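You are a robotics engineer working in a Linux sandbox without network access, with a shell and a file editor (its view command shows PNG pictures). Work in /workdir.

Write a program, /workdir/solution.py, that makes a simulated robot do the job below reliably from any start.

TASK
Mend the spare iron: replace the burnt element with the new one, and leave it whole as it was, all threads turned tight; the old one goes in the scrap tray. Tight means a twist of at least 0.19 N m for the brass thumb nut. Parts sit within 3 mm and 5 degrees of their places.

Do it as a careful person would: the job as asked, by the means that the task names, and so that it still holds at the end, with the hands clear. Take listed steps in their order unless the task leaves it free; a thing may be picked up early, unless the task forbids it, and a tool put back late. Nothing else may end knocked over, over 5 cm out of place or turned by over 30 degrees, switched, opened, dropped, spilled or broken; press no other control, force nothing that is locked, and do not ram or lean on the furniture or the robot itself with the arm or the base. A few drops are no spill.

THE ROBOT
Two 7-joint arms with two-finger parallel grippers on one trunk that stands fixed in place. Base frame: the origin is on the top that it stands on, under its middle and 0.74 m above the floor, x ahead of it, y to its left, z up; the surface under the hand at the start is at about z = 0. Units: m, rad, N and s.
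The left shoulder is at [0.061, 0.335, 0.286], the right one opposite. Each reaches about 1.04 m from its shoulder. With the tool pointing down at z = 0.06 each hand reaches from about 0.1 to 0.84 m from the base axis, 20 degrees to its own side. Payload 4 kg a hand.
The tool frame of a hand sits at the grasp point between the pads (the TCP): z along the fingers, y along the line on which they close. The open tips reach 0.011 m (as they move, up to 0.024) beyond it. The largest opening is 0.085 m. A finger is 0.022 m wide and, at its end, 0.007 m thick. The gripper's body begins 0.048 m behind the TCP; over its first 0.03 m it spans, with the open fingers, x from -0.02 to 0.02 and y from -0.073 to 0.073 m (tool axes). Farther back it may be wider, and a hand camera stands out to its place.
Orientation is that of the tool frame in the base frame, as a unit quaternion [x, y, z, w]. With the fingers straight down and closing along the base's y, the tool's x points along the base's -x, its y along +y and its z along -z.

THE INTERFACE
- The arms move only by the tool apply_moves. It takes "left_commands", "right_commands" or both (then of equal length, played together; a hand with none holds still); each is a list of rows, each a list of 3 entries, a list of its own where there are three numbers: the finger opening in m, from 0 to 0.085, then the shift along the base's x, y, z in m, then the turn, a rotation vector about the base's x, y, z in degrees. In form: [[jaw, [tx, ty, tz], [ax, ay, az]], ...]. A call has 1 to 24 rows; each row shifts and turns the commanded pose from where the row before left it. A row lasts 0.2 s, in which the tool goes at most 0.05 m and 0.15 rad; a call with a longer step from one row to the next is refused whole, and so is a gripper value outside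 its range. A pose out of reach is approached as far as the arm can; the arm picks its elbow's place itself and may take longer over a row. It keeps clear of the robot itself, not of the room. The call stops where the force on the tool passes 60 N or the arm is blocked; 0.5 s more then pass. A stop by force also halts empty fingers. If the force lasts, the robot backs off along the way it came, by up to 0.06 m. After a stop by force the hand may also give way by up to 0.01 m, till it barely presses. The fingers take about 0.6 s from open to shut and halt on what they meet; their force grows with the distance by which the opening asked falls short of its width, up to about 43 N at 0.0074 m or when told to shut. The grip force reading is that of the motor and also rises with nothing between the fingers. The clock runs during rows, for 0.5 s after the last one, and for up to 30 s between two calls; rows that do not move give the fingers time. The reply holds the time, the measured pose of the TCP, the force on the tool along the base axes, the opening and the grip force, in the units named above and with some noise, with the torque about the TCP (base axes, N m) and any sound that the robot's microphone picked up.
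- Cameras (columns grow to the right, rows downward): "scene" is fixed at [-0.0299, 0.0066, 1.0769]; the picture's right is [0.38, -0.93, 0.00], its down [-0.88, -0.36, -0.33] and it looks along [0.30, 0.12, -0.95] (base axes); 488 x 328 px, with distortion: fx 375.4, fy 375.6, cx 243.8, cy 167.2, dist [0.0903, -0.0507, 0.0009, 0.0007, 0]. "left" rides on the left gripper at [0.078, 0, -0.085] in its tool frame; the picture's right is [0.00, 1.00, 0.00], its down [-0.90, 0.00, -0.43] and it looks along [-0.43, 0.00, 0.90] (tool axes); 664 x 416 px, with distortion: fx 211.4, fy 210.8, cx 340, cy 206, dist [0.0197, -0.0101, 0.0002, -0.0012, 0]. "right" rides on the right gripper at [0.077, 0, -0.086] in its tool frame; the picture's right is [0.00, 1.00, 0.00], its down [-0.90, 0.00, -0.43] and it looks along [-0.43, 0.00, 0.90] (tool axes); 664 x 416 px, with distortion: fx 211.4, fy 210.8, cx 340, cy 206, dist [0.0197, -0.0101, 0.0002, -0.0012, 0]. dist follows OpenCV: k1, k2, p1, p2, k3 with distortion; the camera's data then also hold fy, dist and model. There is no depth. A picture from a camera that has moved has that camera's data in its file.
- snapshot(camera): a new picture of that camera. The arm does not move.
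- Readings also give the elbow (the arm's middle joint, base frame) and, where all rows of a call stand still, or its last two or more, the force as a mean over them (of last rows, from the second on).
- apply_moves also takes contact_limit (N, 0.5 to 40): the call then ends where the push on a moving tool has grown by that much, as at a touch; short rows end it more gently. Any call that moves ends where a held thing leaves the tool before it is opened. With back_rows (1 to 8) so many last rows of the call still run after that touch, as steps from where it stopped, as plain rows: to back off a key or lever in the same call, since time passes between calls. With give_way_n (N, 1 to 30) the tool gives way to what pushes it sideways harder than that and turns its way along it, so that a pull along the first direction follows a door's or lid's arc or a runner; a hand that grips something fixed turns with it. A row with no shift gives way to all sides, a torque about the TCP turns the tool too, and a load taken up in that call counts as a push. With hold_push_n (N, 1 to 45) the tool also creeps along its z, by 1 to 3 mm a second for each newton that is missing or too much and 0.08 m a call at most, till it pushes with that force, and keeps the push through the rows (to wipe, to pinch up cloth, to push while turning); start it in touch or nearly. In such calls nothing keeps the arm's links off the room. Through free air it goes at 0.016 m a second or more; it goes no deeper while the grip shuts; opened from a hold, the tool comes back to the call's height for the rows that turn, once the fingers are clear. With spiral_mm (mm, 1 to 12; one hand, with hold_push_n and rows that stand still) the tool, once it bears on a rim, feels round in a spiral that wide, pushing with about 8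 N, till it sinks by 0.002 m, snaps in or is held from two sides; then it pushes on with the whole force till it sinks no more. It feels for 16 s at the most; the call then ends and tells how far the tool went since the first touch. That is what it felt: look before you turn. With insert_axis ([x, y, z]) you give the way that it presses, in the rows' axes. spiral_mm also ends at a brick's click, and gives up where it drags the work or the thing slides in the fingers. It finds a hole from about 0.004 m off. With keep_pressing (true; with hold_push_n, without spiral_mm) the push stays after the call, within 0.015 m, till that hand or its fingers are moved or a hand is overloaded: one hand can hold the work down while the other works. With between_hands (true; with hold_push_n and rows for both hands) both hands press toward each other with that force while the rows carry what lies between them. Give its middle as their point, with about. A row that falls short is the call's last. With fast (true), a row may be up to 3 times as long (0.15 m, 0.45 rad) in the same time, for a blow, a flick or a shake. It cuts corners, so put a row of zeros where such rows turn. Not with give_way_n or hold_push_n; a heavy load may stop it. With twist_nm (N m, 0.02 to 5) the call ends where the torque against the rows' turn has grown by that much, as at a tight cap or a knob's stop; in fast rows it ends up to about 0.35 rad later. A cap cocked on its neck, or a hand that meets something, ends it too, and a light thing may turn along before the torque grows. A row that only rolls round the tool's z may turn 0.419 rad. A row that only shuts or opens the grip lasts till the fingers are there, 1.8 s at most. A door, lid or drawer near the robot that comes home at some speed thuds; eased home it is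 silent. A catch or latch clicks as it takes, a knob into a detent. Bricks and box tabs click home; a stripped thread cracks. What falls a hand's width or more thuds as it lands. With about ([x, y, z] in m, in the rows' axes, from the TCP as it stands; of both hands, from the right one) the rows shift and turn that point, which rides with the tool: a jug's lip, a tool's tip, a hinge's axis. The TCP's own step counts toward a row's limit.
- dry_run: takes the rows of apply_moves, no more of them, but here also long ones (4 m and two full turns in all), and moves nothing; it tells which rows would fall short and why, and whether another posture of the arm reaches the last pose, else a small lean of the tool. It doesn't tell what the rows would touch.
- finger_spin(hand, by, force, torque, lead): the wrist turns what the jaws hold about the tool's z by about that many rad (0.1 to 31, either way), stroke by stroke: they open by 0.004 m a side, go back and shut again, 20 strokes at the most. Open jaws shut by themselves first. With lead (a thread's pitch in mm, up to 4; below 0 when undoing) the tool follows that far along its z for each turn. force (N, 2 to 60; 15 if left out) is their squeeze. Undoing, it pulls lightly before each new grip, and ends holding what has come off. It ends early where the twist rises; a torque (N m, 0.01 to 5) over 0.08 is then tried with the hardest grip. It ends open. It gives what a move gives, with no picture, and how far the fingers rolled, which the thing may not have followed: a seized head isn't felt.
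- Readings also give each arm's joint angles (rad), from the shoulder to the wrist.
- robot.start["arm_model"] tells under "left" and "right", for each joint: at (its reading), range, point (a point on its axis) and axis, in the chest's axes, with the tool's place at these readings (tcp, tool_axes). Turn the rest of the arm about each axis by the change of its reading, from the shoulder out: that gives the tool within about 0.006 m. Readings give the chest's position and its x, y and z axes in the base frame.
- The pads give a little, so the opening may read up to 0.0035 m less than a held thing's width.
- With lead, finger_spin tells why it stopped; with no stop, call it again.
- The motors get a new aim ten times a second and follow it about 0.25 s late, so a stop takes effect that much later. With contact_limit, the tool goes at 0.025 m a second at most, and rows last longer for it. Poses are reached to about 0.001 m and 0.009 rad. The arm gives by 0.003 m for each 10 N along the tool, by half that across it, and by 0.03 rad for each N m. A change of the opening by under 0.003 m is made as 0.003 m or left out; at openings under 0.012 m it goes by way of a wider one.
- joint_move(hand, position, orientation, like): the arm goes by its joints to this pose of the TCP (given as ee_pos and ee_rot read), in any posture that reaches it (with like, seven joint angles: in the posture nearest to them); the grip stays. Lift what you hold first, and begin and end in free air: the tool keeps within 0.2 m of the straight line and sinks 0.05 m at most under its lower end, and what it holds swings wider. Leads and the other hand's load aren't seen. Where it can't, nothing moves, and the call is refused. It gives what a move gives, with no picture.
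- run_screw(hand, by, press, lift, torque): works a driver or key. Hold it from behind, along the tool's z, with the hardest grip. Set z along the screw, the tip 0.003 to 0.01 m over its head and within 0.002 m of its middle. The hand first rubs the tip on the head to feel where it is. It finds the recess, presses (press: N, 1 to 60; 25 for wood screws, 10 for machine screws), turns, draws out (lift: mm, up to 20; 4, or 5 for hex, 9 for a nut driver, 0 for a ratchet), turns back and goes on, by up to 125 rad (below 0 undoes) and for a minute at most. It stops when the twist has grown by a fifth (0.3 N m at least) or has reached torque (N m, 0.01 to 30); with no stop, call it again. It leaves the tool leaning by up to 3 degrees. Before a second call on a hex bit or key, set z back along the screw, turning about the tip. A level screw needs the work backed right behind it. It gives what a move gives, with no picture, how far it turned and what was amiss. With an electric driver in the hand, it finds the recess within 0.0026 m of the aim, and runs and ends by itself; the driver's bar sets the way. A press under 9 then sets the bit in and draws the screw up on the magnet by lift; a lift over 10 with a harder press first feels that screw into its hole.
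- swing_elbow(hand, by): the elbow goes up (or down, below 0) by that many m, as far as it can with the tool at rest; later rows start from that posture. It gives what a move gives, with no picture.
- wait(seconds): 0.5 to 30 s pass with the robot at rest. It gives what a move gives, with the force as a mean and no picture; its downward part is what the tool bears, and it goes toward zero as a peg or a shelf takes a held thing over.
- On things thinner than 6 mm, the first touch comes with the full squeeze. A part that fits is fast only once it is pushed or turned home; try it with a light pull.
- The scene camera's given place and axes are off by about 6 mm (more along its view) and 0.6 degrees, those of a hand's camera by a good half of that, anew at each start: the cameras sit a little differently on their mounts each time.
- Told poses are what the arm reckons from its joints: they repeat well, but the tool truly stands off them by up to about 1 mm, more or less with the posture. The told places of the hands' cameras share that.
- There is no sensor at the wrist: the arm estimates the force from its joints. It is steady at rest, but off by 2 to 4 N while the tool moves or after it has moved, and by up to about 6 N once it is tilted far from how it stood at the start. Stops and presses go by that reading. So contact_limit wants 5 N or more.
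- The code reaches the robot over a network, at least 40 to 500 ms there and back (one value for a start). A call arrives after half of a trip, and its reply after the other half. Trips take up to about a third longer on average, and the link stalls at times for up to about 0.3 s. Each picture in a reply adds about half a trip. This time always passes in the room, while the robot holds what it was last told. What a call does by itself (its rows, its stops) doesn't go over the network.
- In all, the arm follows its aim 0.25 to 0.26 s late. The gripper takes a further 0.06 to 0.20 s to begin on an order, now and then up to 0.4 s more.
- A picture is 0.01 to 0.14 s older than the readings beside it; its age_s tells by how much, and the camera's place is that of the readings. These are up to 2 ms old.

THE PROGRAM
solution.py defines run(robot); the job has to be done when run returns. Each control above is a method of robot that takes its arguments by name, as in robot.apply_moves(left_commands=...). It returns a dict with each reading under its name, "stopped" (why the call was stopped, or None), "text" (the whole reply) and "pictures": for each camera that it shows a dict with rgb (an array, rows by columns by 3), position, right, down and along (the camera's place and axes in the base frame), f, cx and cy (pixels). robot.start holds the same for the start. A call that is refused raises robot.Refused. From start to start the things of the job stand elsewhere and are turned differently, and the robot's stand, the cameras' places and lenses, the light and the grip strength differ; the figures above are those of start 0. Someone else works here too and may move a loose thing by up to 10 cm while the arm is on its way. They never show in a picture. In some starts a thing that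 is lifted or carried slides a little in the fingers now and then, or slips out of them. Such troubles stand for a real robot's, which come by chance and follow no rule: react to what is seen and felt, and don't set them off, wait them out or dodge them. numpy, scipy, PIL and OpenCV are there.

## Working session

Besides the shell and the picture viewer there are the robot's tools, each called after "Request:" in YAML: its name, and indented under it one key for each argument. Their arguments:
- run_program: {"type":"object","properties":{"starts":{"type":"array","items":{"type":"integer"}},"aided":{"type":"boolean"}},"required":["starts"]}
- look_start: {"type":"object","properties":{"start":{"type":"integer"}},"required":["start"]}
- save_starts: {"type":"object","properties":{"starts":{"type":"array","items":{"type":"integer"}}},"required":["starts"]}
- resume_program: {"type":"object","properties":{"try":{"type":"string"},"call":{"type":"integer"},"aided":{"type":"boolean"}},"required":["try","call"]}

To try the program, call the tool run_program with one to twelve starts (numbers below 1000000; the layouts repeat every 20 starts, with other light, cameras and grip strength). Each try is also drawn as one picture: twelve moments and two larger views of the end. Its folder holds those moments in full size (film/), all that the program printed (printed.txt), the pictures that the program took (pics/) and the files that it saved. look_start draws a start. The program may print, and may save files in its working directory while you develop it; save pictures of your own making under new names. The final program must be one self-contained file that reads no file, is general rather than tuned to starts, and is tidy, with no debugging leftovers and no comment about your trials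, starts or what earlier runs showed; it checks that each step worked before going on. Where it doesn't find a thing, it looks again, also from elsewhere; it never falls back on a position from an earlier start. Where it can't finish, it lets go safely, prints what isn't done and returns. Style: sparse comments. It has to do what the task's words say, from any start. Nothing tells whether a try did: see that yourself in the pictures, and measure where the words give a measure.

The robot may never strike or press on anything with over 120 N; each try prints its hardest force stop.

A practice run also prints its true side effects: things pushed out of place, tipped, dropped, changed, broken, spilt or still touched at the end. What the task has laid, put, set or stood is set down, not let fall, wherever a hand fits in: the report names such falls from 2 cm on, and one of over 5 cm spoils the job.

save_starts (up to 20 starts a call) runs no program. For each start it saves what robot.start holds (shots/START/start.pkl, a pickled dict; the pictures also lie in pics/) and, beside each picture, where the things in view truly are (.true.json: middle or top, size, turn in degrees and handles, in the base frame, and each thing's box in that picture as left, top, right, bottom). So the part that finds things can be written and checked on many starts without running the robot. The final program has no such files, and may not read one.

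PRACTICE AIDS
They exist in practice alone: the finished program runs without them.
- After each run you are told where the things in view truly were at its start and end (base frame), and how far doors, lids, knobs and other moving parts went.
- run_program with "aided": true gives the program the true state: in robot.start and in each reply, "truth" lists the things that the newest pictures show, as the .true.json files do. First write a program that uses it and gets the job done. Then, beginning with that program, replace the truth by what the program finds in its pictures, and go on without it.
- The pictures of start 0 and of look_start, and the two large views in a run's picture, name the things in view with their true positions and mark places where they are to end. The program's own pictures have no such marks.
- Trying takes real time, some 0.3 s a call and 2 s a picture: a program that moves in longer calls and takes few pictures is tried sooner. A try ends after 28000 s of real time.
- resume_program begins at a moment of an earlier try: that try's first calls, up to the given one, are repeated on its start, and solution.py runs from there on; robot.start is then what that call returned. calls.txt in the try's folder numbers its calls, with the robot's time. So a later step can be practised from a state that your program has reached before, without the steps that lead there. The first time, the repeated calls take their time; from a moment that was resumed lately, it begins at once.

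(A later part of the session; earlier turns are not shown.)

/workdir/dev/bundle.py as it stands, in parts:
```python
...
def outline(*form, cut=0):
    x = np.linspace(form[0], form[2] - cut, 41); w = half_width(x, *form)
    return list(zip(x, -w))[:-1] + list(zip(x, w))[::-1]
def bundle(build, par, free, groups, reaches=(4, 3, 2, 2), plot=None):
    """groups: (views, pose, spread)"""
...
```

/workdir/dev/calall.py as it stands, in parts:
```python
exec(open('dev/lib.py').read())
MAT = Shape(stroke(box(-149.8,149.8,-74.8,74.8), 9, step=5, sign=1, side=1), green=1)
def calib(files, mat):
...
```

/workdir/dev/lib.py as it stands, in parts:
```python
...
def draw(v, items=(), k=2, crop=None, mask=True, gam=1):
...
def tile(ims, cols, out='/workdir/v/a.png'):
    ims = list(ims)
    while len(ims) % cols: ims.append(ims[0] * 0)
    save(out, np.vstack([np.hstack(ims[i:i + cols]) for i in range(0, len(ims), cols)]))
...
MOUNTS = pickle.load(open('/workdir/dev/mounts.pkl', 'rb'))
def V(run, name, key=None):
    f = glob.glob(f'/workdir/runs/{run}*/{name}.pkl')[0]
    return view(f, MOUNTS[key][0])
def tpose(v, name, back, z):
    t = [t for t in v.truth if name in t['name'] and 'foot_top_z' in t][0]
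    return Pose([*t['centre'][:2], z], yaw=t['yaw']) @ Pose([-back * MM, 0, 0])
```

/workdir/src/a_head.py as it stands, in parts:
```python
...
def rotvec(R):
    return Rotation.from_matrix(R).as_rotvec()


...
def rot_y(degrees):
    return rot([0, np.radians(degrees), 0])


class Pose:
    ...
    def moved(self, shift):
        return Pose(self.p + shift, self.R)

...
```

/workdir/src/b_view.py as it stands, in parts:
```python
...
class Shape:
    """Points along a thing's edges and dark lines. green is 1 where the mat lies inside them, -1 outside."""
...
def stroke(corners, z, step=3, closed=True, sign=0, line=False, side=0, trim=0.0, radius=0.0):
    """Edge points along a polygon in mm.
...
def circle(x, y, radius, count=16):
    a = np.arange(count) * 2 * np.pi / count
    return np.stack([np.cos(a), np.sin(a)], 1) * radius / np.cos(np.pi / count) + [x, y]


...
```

View /workdir/v/a.png

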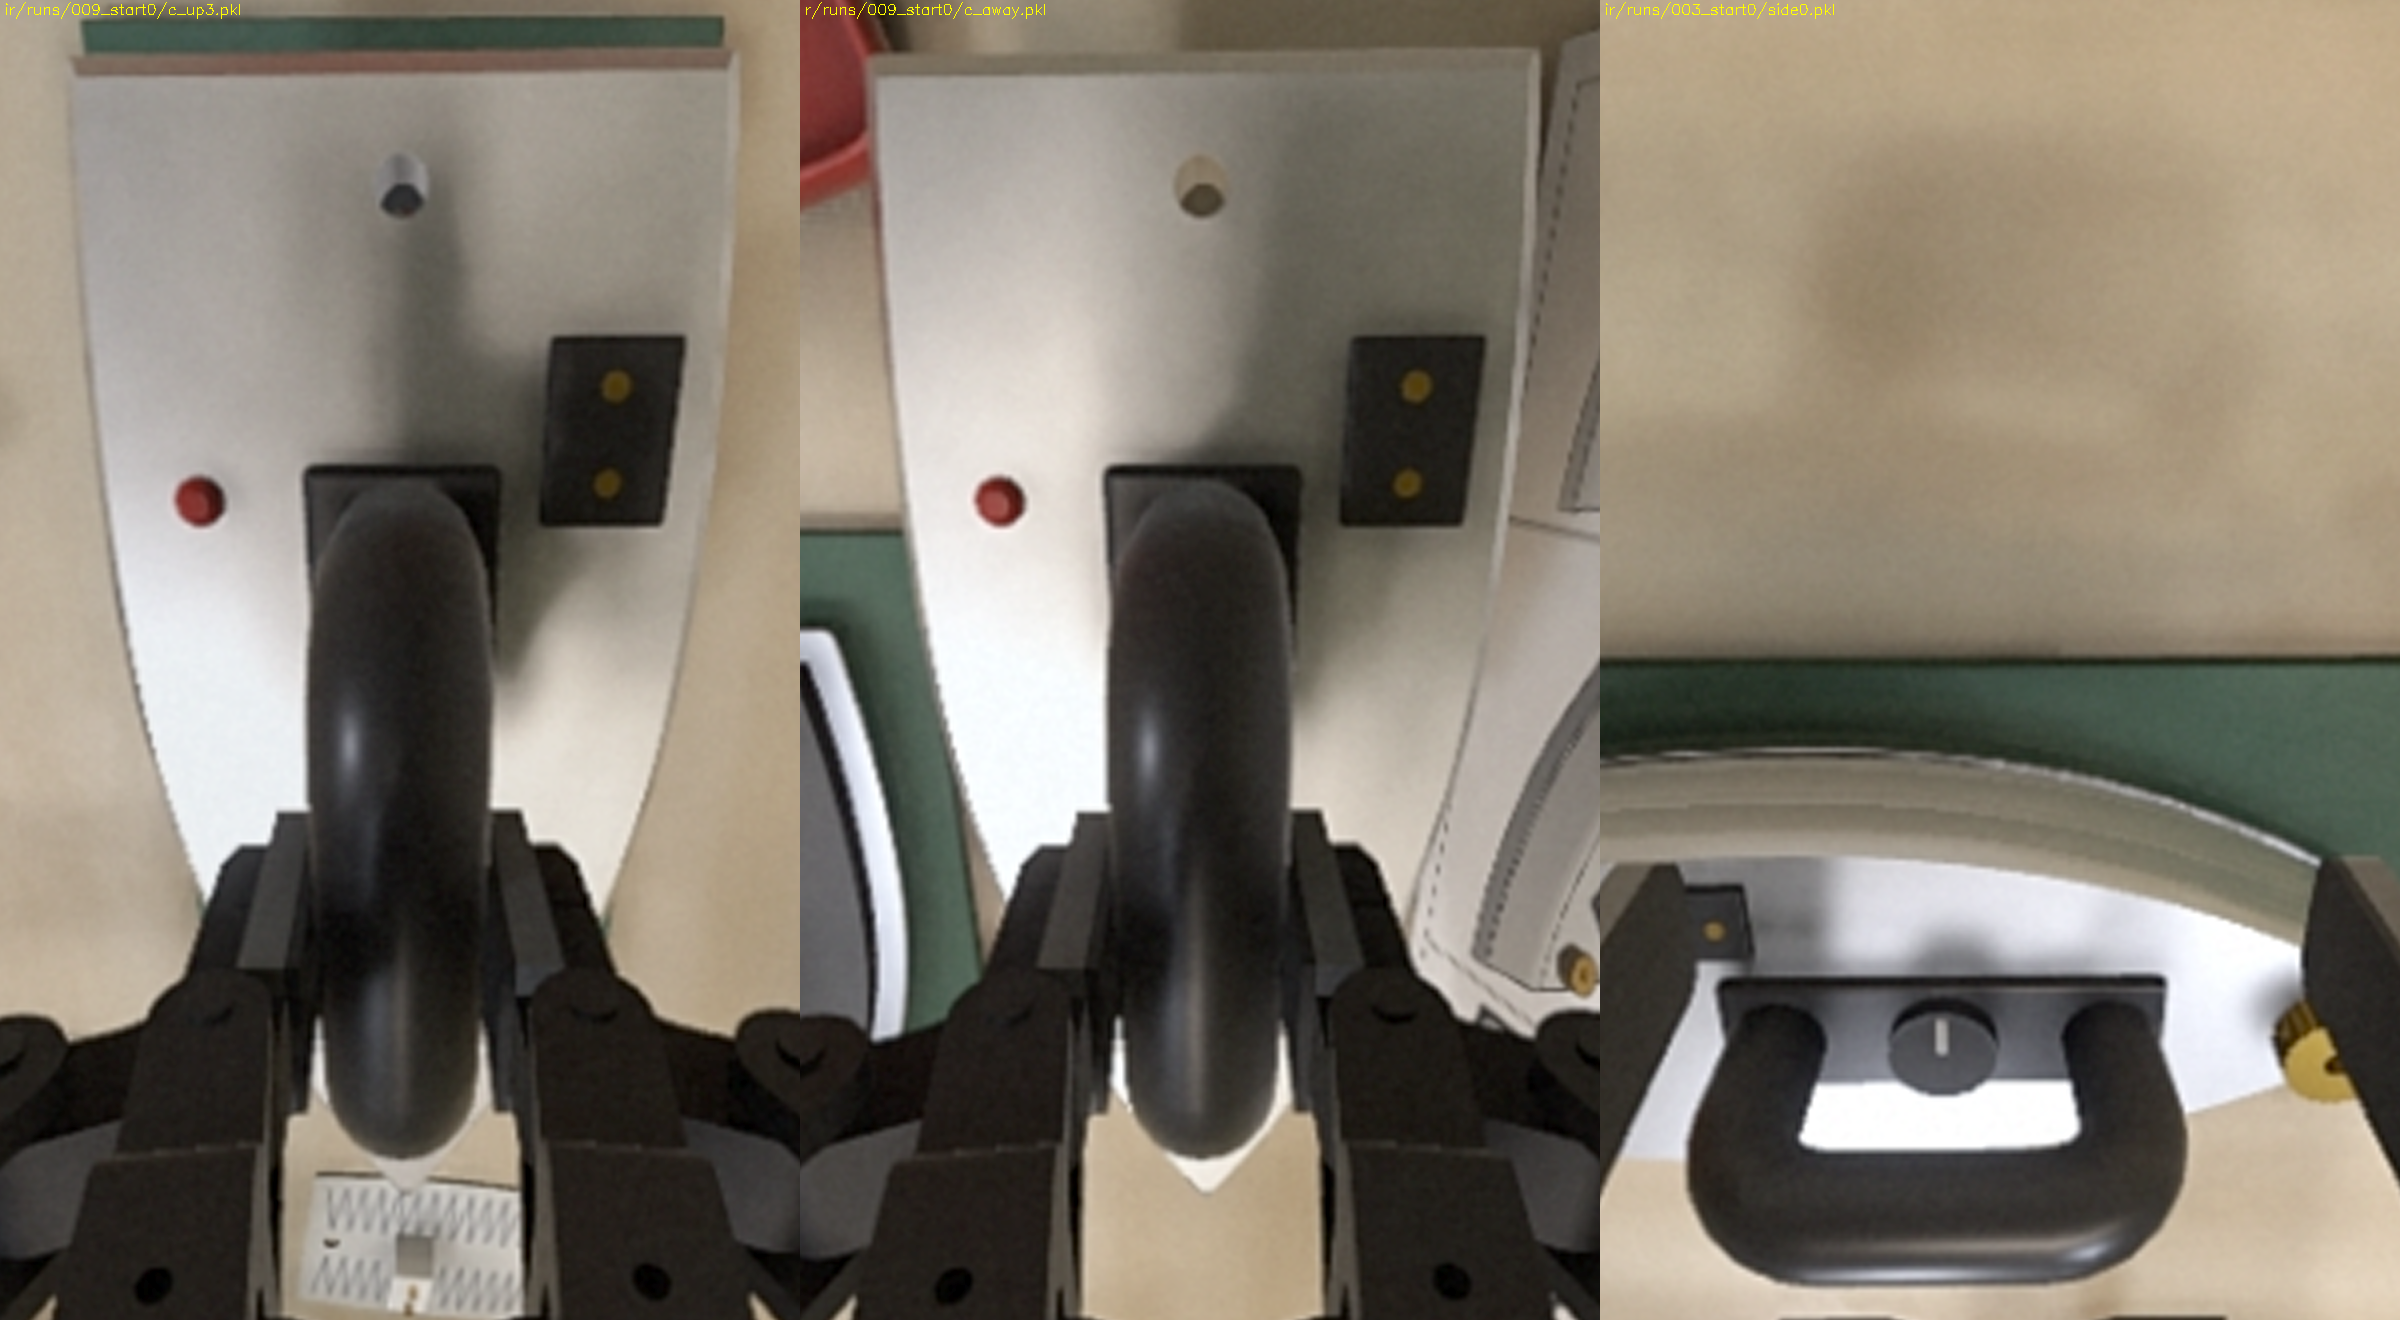

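```bash
cd /workdir; sed -i 's/box(-149.8,149.8,-74.8,74.8), 9,/box(-150,150,-75,75), 8.2,/' dev/calall.py; python3 dev/calall.py | cut -c1-130
cat > /tmp/c.py <<'E'
exec(open('dev/bundle.py').read())
off=MOUNTS['0L'][1]-[0.28,0.07,0]
def co(p):
    form=(p['heel'],p['heel']+.3*(p['tip']-p['heel']),p['tip'],p['half'],.1,2.2)
    o=outline(*form)
    sock=box(p['s0'],p['s1'],p['sy0'],p['sy1']); b0,b1,by=p['b0'],p['b1'],p['by']
    base=[(b0+12,by),(b0,by),(b0,-by),(b0+12,-by)]; base2=[(b1-12,-by),(b1,-by),(b1,by),(b1-12,by)]
    a=np.radians(np.arange(0,61,10)); hp=[(90.5+s*(p['ha']+p['hb']*np.sin(t)),0,p['hz']-p['hb']*(1-np.cos(t))) for s,aa in ((-1,a[:3][::-1]),(1,a[:3])) for t in aa]
    return Shape(stroke(o[22:59],p['z'],step=9,closed=False),stroke([o[-1],o[0]],p['z'],step=4.1,closed=False,trim=.05), stroke(circle(0,0,p['r'],12),p['z']), stroke(circle(181,0,p['r'],12),p['z']),
      stroke(sock,p['z']+p['sz'],step=2.3,sign=1,side=1,trim=.1), stroke(sock,p['z'],step=2.3,sign=1,side=-1,trim=.1),
      *[stroke(b,p['z']+h,step=2.3,sign=1,side=s,trim=.1,closed=False) for b in (base,base2) for h,s in ((p['bz'],1),(0,-1))],
      stroke(circle(p['lx'],p['ly'],p['lr'],8),p['z']+p['lz']),
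      *[stroke(circle(x,p['dy'],p['dr'],8),p['z']+p['dz']) for x in (p['d0'],p['d1'])],
      *[stroke(h,0,step=3.1,closed=False,radius=p['hr']) for h in (hp,hp[::-1])])
par=dict(heel=-12.4,tip=212,half=49,z=35.5,r=3.6,s0=19,s1=47,sy0=21.8,sy1=41.8,sz=3,b0=37,b1=143,by=16,bz=4,lx=43,ly=-33,lr=4,lz=0.2,hz=88,hr=12,ha=18,hb=22,d0=26,d1=40,dy=31.8,dr=2.2,dz=3.3)
vs=[V('010',n,'0L') for n in ('cv0','cv1','cv2')]; G=[(vs,tpose(vs[0],'cover',101.5,0).moved(off),[3,3,.3,.1,.1,2])]
vs=[V('003',n,'0L') for n in ('top180',)]; G+=[(vs,tpose(vs[0],'cover',101.5,0.022).moved(off),[3,3,.3,.1,.1,2])]
for st in (3,4,5,6,7,8):
    for arm in 'LR':
        vs=[V(f'011_start{st}',arm+n,f'{st}{arm}') for n in ('c0','c2')]; m=Pose(*MOUNTS[f'{st}{arm}'][1:]); G.append((vs,m@Pose([-0.103,0,0.022]),[3,3,.3,.1,.1,2]))
vs=[V('009',n,'0L') for n in ('c_pre',)]; G+=[(vs,G[1][1],[3,3,.3,.1,.1,2])]
g=V('009','c_grip','0L'); G+=[([g],G[1][1],[3,3,.3,.1,.1,2])]
for n in ('c_up0','c_up3','c_away'):
    v=V('009',n,'0L'); G.append(([v],v.tool@g.tool.inv()@G[1][1],[3,3,3,2,2,2]))
q,sh,poses=bundle(co,par,None,G,reaches=(3,2,2,1.5,1.5))
for gg,p in list(zip(G,poses))[-4:]:
    r=gg[0][0].tool.inv()@p; print(r.p*1e3, np.degrees(rotvec(r.R@rot_y(180))), p.tilt)
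i2=[draw(v,[(sh,p)],k=3,crop=(230,0,450,350),mask=False,gam=.7) for g,p in zip(G,poses) for v in g[0]]
tile([i2[0],i2[5],i2[-1]],3)
E
python3 /tmp/c.py
```

```text
mm [0.181 6.136 4.138] deg [0.02  0.162 0.208] mat [ 1.716 -0.541 -0.12 ] [-0.017 -0.142  0.131] bias -0.00 2751 mad 0.156
mm [ 1.439 -0.758 -3.792] deg [-0.579  0.154 -0.402] mat [-0.426  0.284 -0.092] [-0.029 -0.02   0.043] bias -0.01 1288 mad 0.152
1 L mm [ 0.89   1.383 -3.09 ] deg [ 0.18  -0.25  -0.157] mat [ 0.326 -0.555  0.099] [0.045 0.009 0.042] bias 0.15 423 mad 0.118
1 R mm [-0.834 -1.472 -2.906] deg [ 0.223 -0.242 -0.22 ] mat [ 0.64   0.013 -0.078] [-0.015  0.002 -0.011] bias 0.01 425 mad 0.104
3 L mm [ 3.109  1.884 -1.693] deg [-0.185  0.016 -0.076] mat [ 1.116 -0.109  0.177] [-0.005 -0.009 -0.064] bias -0.00 448 mad 0.14
3 R mm [ 2.982 -0.094  1.122] deg [ 0.104  0.122 -0.017] mat [-0.136  0.64  -0.109] [0.024 0.008 0.121] bias 0.15 451 mad 0.105
4 L mm [ 0.23   2.637 -3.93 ] deg [-0.36  -0.293  0.221] mat [-0.427  1.145 -0.058] [-0.025  0.002 -0.013] bias -0.09 446 mad 0.10
4 R mm [-0.731  3.938 11.362] deg [ 0.026  0.293 -0.161] mat [-0.763  0.259 -0.274] [-0.005  0.019  0.058] bias -0.17 442 mad 0.07
5 L mm [3.056 1.675 3.66 ] deg [0.356 0.124 0.209] mat [-0.879 -0.678 -0.309] [-0.015  0.017  0.023] bias -0.07 451 mad 0.135
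5 R mm [ 0.717  1.76  -2.091] deg [-0.11   0.037  0.113] mat [-0.139  0.245 -0.127] [-0.001  0.009  0.074] bias 0.02 441 mad 0.133
6 L mm [-1.087  0.194 -1.134] deg [0.087 0.284 0.264] mat [-0.082  1.812 -0.32 ] [-0.009  0.004 -0.018] bias -0.03 454 mad 0.113
6 R mm [-1.779  1.362 -1.831] deg [0.272 0.231 0.111] mat [-0.089  0.674 -0.272] [-0.002  0.018  0.01 ] bias -0.13 429 mad 0.110
7 L mm [-2.758 -1.489 -0.626] deg [-0.287  0.024  0.057] mat [-0.398 -0.16  -0.178] [-0.045 -0.     0.084] bias -0.05 439 mad 0.14
7 R mm [-2.946  3.24   5.183] deg [-0.096 -0.376  0.028] mat [ 0.46  -0.679  0.276] [-0.021 -0.012  0.137] bias 0.10 415 mad 0.144
8 L mm [-0.241 -1.394 -2.892] deg [ 0.26   0.421 -0.113] mat [-0.995  0.449  0.104] [-0.038 -0.003  0.125] bias -0.03 435 mad 0.18
8 R mm [1.418 1.554 3.069] deg [ 0.057 -0.196  0.192] mat [ 0.29   0.089 -0.108] [-0.001 -0.006  0.09 ] bias -0.11 405 mad 0.108
{'heel': -12.17, 'tip': 211.96, 'half': 48.01, 'z': 36.03, 'r': 3.7, 's0': 19.1, 's1': 47.2, 'sy0': 21.9, 'sy1': 42.03, 'sz': 2.43, 'b0': 37.13, 'b1': 142.95, 'by': 15.88, 'bz': 3.39, 'lx': 43.12, 'ly': -32.97, 'lr': 4.08, 'lz': -0.24, 'hz': 85.06, 'hr': 11.89, 'ha': 18.59, 'hb': 22.05, 'd0': 26.08, 'd1': 40.09, 'dy': 32.04, 'dr': 1.78, 'dz': 3.47}
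  d [-0.5  -0.36 -0.12] [0.01 0.06 0.15]  cv0 207 0.21| cv1 207 0.21| cv2 207 0.28|
  d [ 0.13  0.26 -0.  ] [0.   0.   0.28]  top180 207 0.18|
  d [ 0.1  -0.04 -0.13] [-0.03 -0.01 -0.05]  Lc0 207 0.25| Lc2 207 0.42|
  d [-0.11  0.16  0.08] [ 0.   -0.02 -0.1 ]  Rc0 207 0.27| Rc2 207 0.34|
  d [0.08 0.29 0.06] [-0.03 -0.01 -0.1 ]  Lc0 207 0.18| Lc2 207 0.28|
  d [ 0.2   0.05 -0.09] [0.01 0.03 0.02]  Rc0 188 0.18| Rc2 205 0.19|
  d [ 0.32 -0.   -0.16] [-0.01  0.03 -0.02]  Lc0 207 0.16| Lc2 207 0.18|
  d [-0.01  0.06  0.03] [-0.01 -0.01 -0.01]  Rc0 207 0.18| Rc2 207 0.25|
  d [ 0.1   0.08 -0.05] [ 0.   -0.01 -0.04]  Lc0 207 0.16| Lc2 207 0.34|
  d [ 0.64 -0.02 -0.03] [0.02 0.02 0.02]  Rc0 207 0.21| Rc2 207 0.34|
  d [-0.23  0.02 -0.02] [-0.01  0.   -0.07]  Lc0 207 0.19| Lc2 207 0.24|
  d [-0.48  0.04  0.17] [ 0.02 -0.   -0.05]  Rc0 188 0.19| Rc2 207 0.19|
  d [ 0.28 -0.07  0.14] [ 0.01 -0.   -0.03]  Lc0 207 0.19| Lc2 207 0.43|
  d [0.19 0.01 0.01] [-0.01  0.02  0.01]  Rc0 207 0.19| Rc2 207 0.56|
  d [ 1.47 -0.97 -0.04] [0.02 0.01 0.49]  c_pre 204 0.15|
  d [ 1.45 -0.77  0.12] [ 0.01 -0.    0.5 ]  c_grip 160 0.21|
  d [ 0.8  -1.47  0.5 ] [0.24 0.28 0.58]  c_up0 157 0.15|
  d [ 0.91 -0.68  0.6 ] [0.5  0.73 0.39]  c_up3 156 0.15|
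  d [ 1.15 -0.98  0.47] [0.4  0.4  0.53]  c_away 156 0.15|
[90.533  2.158 92.762] [-0.419  0.077 -0.334] 0.014034547920097732
[91.186  1.454 92.379] [-0.65   0.354 -0.42 ] 0.4214876007283231
[91.071  2.244 92.274] [-0.911  0.81  -0.229] 0.8761239001818165
[90.832  1.944 92.413] [-0.81   0.482 -0.369] 0.6942944517974879
```

View /workdir/v/a.png

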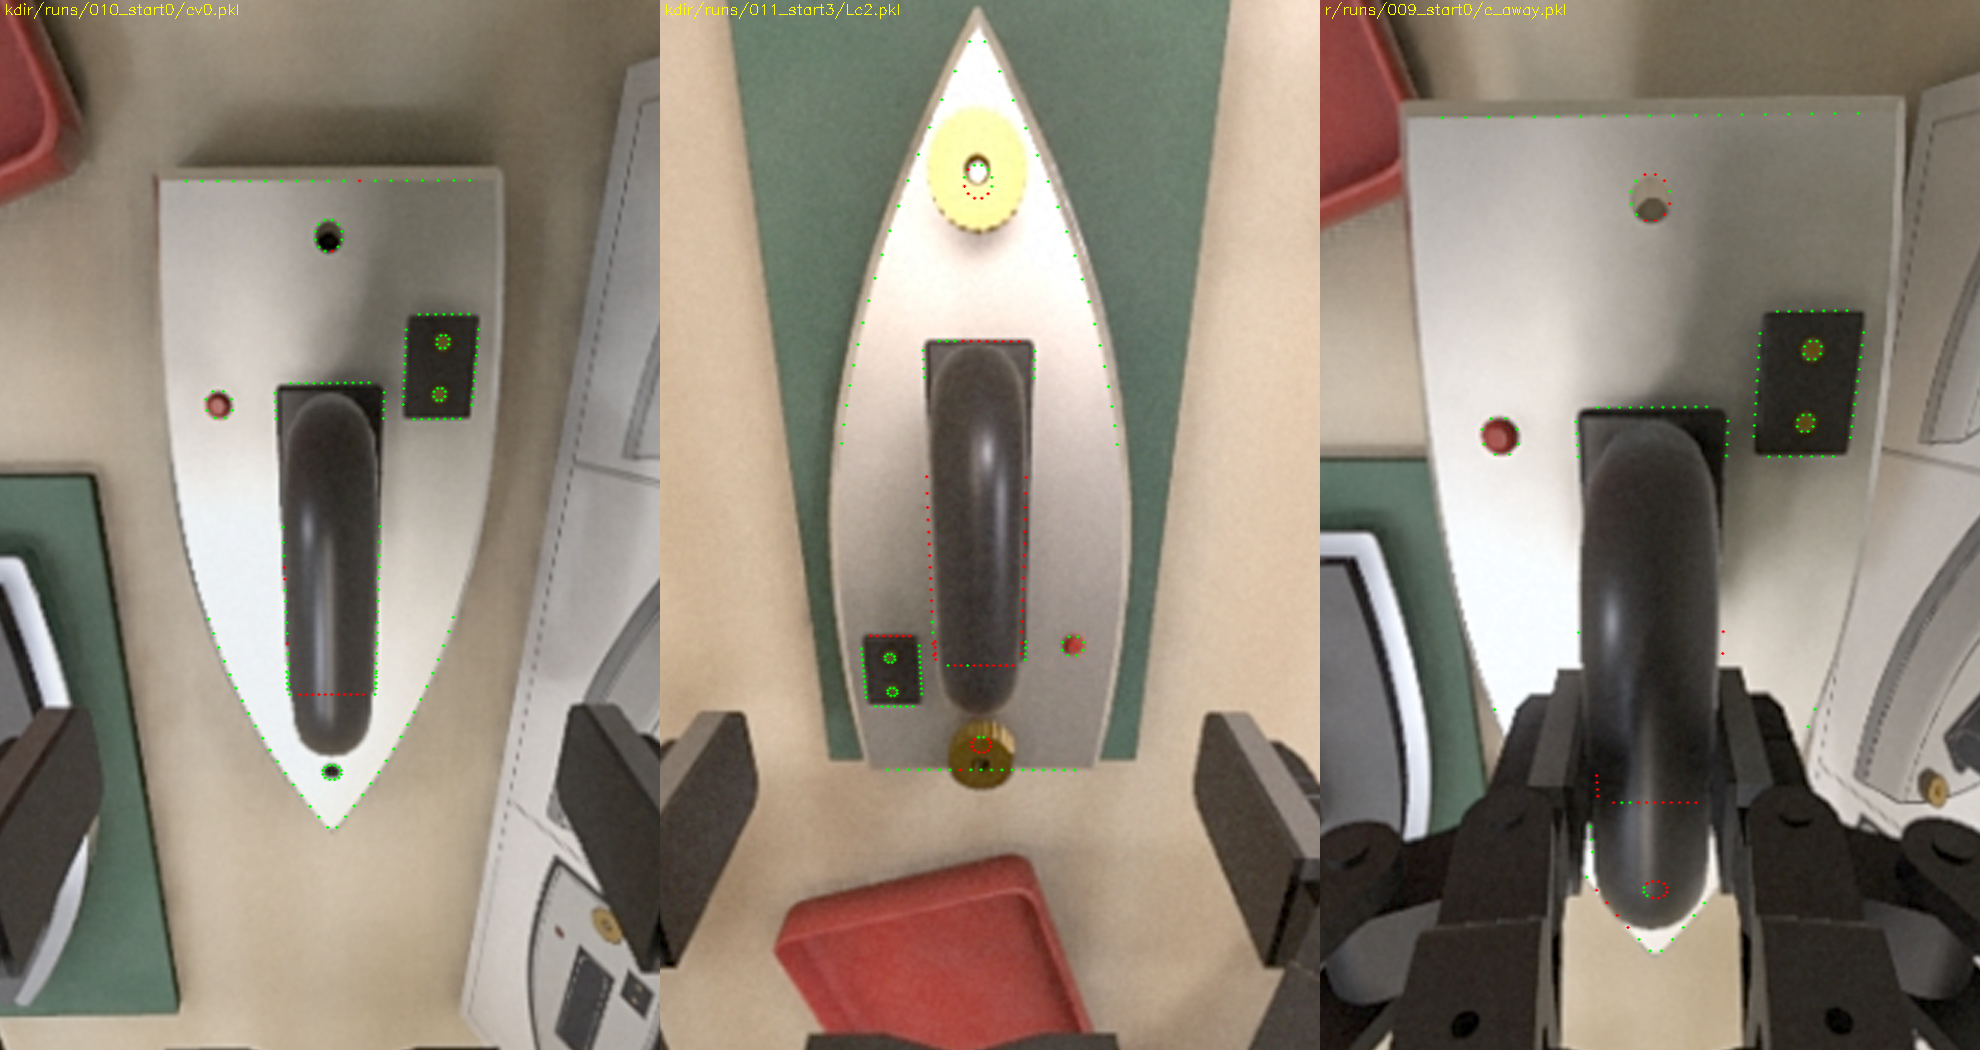

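```bash
cd /workdir; ls; ls src dev runs; cat src/a_head.py src/b_view.py
```

```text
dev
pics
runs
shots
solution.py
src
start0
v
dev:
base.py
bundle.py
cL0.npy
cR0.npy
cal0.py
cal1.py
calall.py
e1.py
e2.py
e3.py
e4.py
e5.py
e6.py
e7.py
e8.py
e9.py
lib.py
m1.py
mont.py
mounts.pkl
tools.py
vis0.py

runs:
002_start0
003_start0
004_start0
005_start0
006_start0
007_start0
008_start0
009_start0
010_start0
011_start1
011_start2
011_start3
011_start4
011_start5
011_start6
011_start7
011_start8
012_start0
013_start0
014_start0
015_start0
016_start0
017_start0

src:
a_head.py
b_view.py
"""Replaces the burnt element of the spare iron and screws the iron together again."""
import itertools

import cv2
import numpy as np
from scipy.optimize import least_squares
from scipy.spatial.transform import Rotation

MM = 0.001
UP = np.array([0.0, 0.0, 1.0])


class Trouble(Exception):
    """A step did not work."""


def unit(v):
    return v / (np.linalg.norm(v, axis=-1, keepdims=True) + 1e-12)


def wrap(degrees):
    return (degrees + 180) % 360 - 180


def rot(vector):
    return cv2.Rodrigues(np.asarray(vector, float))[0]


def rotvec(R):
    return Rotation.from_matrix(R).as_rotvec()


def rot_z(degrees):
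    return rot(UP * np.radians(degrees))


def rot_y(degrees):
    return rot([0, np.radians(degrees), 0])


class Pose:
    def __init__(self, p, R=None, yaw=0.0):
        self.p = np.array(p, float)
        self.R = rot_z(yaw) if R is None else R

    def __matmul__(self, other):
        return Pose(self.at(other.p), self.R @ other.R)

    def at(self, points):
        return np.asarray(points, float) @ self.R.T + self.p

    def inv(self):
        return Pose(-self.R.T @ self.p, self.R.T)

    def moved(self, shift):
        return Pose(self.p + shift, self.R)

    def at_height(self, z):
        return Pose([self.p[0], self.p[1], z], self.R)

    def level(self, z):
        return Pose([self.p[0], self.p[1], z], yaw=self.yaw)

    @property
    def yaw(self):
        return np.degrees(np.arctan2(-self.R[0, 1], self.R[1, 1]))

    @property
    def tilt(self):
        return np.degrees(np.arccos(min(1.0, abs(self.R[2, 2]))))


# ---------------------------------------------------------------- pictures

class View:
    """A hand camera's picture, with the correction of the camera's mount."""

    def __init__(self, picture, tool, opening, mount):
        self.rgb = picture['rgb']
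        self.light = (self.rgb.astype(np.float32) / 255) ** 2.2
        self.focal = np.array([picture['f'], picture['fy']])
        self.middle = np.array([picture['cx'], picture['cy']])
        self.dist = np.array(picture['dist'], float)
        u, _, vt = np.linalg.svd(np.array([picture[k] for k in ('right', 'down', 'along')], float).T)
        self.told = Pose(picture['position'], u @ vt)
        self.tool, self.opening = tool, opening
        self.set_mount(mount)
        self.mask_gripper()

    def set_mount(self, mount):
        self.camera = self.told @ Pose(mount[:3], rot(mount[3:]))

    def mask_gripper(self):
        mask = np.zeros(self.rgb.shape[:2], np.uint8)
        mask[3:-3, 3:-3] = 255
        for body in gripper_bodies(self.opening):
            corners = self.project(self.tool.at(body), clip=False)
            cv2.fillConvexPoly(mask, cv2.convexHull(corners.round().astype(np.int32)), 0)
        self.mask = mask

    def project(self, points, clip=True):
        d = (points - self.camera.p) @ self.camera.R
        depth = np.maximum(d[..., 2], 1e-3)
        x, y = d[..., 0] / depth, d[..., 1] / depth
        k1, k2, p1, p2, k3 = self.dist
        r2 = np.minimum(x * x + y * y, 4.5)
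        k = 1 + r2 * (k1 + r2 * (k2 + r2 * k3))
        uv = np.stack([x * k + 2 * p1 * x * y + p2 * (r2 + 2 * x * x),
                       y * k + 2 * p2 * x * y + p1 * (r2 + 2 * y * y)], -1) * self.focal + self.middle
        return np.where((r2 >= 4.5)[..., None], -1e3, uv) if clip else uv

    def sample(self, image, uv, how=cv2.INTER_LINEAR):
        uv = np.asarray(uv, np.float32)
        if uv.ndim == 2:
            return cv2.remap(image, uv[None], None, how)[0]
        return cv2.remap(image, uv, None, how)

    def shows(self, uv):
        return self.sample(self.mask, uv, cv2.INTER_NEAREST) > 0

    def from_above(self, z, middle, reach, step):
        """The plane at height z as a map: columns run along x, rows along y."""
        ticks = np.arange(-reach, reach + step / 2, step)
        x, y = np.meshgrid(middle[0] + ticks, middle[1] + ticks)
        points = np.stack([x, y, np.full_like(x, z)], -1)
        uv = self.project(points)
        return self.sample(self.rgb, uv, cv2.INTER_CUBIC).astype(np.float32), self.shows(uv), points


def gripper_bodies(opening):
    """Boxes in the tool frame that enclose the gripper."""
    def slab(*sections):
        return np.array([[x, y, z] for half, near, far, z in sections for x in (-half, half) for y in (near, far)])

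    gap, tip = opening / 2, tip_length(opening)
    bodies = [slab((0.015, -0.04, 0.04, -0.048), (0.033, -0.04, 0.04, -0.065))]
    for side in (1, -1):
        for sections in (((0.011, gap, gap + 0.008, tip), (0.011, gap, gap + 0.009, tip - 0.038)),
                         ((0.008, gap + 0.006, gap + 0.013, tip - 0.018), (0.013, gap + 0.005, gap + 0.026, tip - 0.05)),
                         ((0.018, gap + 0.003, gap + 0.024, tip - 0.047), (0.018, 0.008, 0.06, -0.085))):
            bodies.append(slab(*sections) * [1, side, 1])
    return bodies


def tip_length(opening):
    return 0.0245 - 0.0135 * (opening / 0.085) ** 2.5


class Shape:
    """Points along a thing's edges and dark lines. green is 1 where the mat lies inside them, -1 outside."""

    FIELDS = 'points', 'tangents', 'sign', 'line', 'facing', 'radius'

    def __init__(self, *strokes, green=0):
        self.green = green
        for name, columns in zip(self.FIELDS, zip(*strokes)):
            setattr(self, name, np.concatenate(columns))

    def seen_from(self, view, pose, index=slice(None)):
        points, tangents = pose.at(self.points[index]), self.tangents[index] @ pose.R.T
        return points + self.radius[index, None] * unit(np.cross(tangents, view.camera.p - points)), tangents


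def stroke(corners, z, step=3, closed=True, sign=0, line=False, side=0, trim=0.0, radius=0.0):
    """Edge points along a polygon in mm.

    sign is 1 where an anticlockwise polygon is dark inside. side 1 keeps the edges that face away from
    the camera, -1 those that face it. With a radius, the polygon is the axis of a rod.
    """
    corners = np.array([(*c, z)[:3] for c in corners], float)
    points, tangents = [], []
    for a, b in zip(corners, np.roll(corners, -1, 0) if closed else corners[1:]):
        length = np.linalg.norm(b - a)
        count = max(1, round(length * (1 - 2 * trim) / step))
        share = trim + (1 - 2 * trim) * (np.arange(count) + 0.5) / count
        points.append(a + (b - a) * share[:, None])
        tangents.append(np.tile((b - a) / length, (count, 1)))
    points, tangents = np.vstack(points) * MM, np.vstack(tangents)
    each = np.ones(len(points))
    return points, tangents, each * sign, each * line > 0, np.cross(UP, tangents) * side, each * radius * MM


def circle(x, y, radius, count=16):
    a = np.arange(count) * 2 * np.pi / count
    return np.stack([np.cos(a), np.sin(a)], 1) * radius / np.cos(np.pi / count) + [x, y]


def box(x0, x1, y0, y1):
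    return [(x0, y0), (x1, y0), (x1, y1), (x0, y1)]


def trace(view, shape, pose, reach):
    """Searches across each point of the shape for its edge or line in the picture."""
    points, tangents = shape.seen_from(view, pose)
    uv = view.project(points)
    along = unit(view.project(points + 1e-4 * tangents) - uv)
    across = along[:, ::-1] * [-1, 1]
    seen = view.shows(uv) & view.shows(uv + 2 * across) & view.shows(uv - 2 * across)
    seen &= np.sum((view.camera.p - points) * (shape.facing @ pose.R.T), 1) >= 0
    index = np.flatnonzero(seen)
    if not len(index):
        return index, np.zeros((0, 2)), np.zeros((0, 2)), np.zeros(0)
    uv, along, across = uv[index], along[index], across[index]
    offsets = np.arange(-reach - 2, reach + 2.25, 0.5)
    spots = uv[:, None] + across[:, None] * offsets[:, None]
    profile = sum(view.sample(view.light, spots + k * along[:, None], cv2.INTER_CUBIC) for k in (-1, 0, 1)) / 3
    profile /= (profile.mean((1, 2), keepdims=True).clip(0) + 0.004) ** 0.55
    slope = profile[:, 4:-2] - profile[:, 2:-4]
    sign = shape.sign[index, None]
    response = np.linalg.norm(slope, axis=2) * (slope[..., 0] * sign >= 0)
    if shape.green:
        green = np.log((profile[..., 1].clip(0) + 0.01) / (profile[..., 0].clip(0) + 0.01))
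        response *= (green[:, :-6] - green[:, 6:]) * shape.green > 0.35
    grey = profile.mean(2)
    valley = np.minimum(grey[:, 6:], grey[:, :-6]) + (grey[:, 6:] + grey[:, :-6]) / 2 - 2 * grey[:, 3:-3]
    response = np.where(shape.line[index, None], valley, response) * view.shows(spots[:, 3:-3])
    before, here, after = response[:, :-2], response[:, 1:-1], response[:, 2:]
    offsets = offsets[4:-4]
    best = np.argmax(here * ((here >= before) & (here > after)) / (1 + (offsets / reach * 1.5) ** 2), 1)
    a, b, c = (r[np.arange(len(best)), best] for r in (before, here, after))
    peak = (b >= a) & (b > c)
    shift = offsets[best] + 0.25 * (a - c) / np.minimum(a - 2 * b + c, -1e-9) * peak
    return index, uv + across * shift[:, None], across, np.clip((b - 0.015) / 0.06, 0, 1) * peak


def misses(view, shape, pose, traced):
    index, found, across, _ = traced
    return np.sum((view.project(shape.seen_from(view, pose, index)[0]) - found) * across, 1)


def solve(residuals, size, prior, scale):
    """Gauss-Newton with Cauchy weights; residuals(x) gives misses and their weights."""
    x = np.zeros(size)
    miss, weight = residuals(x)
    jacobian = np.stack([(residuals(x + 1e-6 * e)[0] - miss) / 1e-6 for e in np.eye(size)], 1)
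    offset, spread = prior
    for _ in range(8):
        w = weight / (1 + ((miss + jacobian @ x) / scale) ** 2) / (1 + scale ** 2)
        x = -np.linalg.solve(jacobian.T @ (jacobian * w[:, None]) + np.diag(spread ** -2.0),
                             jacobian.T @ (w * miss) + offset / spread ** 2)
    return x


def fit(views, shape, pose, spread, reaches=(6, 4, 3, 2, 2)):
    """Moves the shape onto its edges. spread: freedom along and about its axes in mm and degrees.

    Returns the pose, the share of its visible edges that were met, and the share that is visible.
    """
    spread = np.array(spread, float) * ([MM] * 3 + [np.pi / 180] * 3)
    middle = shape.points.mean(0)
    start, total = pose, np.zeros(6)

    def placed(x):
        turn = rot(x[3:])
        return start @ Pose(middle + x[:3] - turn @ middle, turn)

    for reach in reaches:
        traces = [trace(view, shape, pose, reach) for view in views]
        weight = np.concatenate([t[3] for t in traces])
        if weight.sum() < 6:
            return pose, 0.0, 0.0

        def residuals(x):
            trial = placed(total + x)
            return np.concatenate([misses(v, shape, trial, t) for v, t in zip(views, traces)]), weight

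        total = total + solve(residuals, 6, (total, spread), reach / 5)
        pose = placed(total)
    miss, _ = residuals(np.zeros(6))
    met = np.mean((abs(miss) < 0.7) * np.minimum(1, 2 * weight))
    return pose, met, len(weight) / len(shape.points) / len(views)
```

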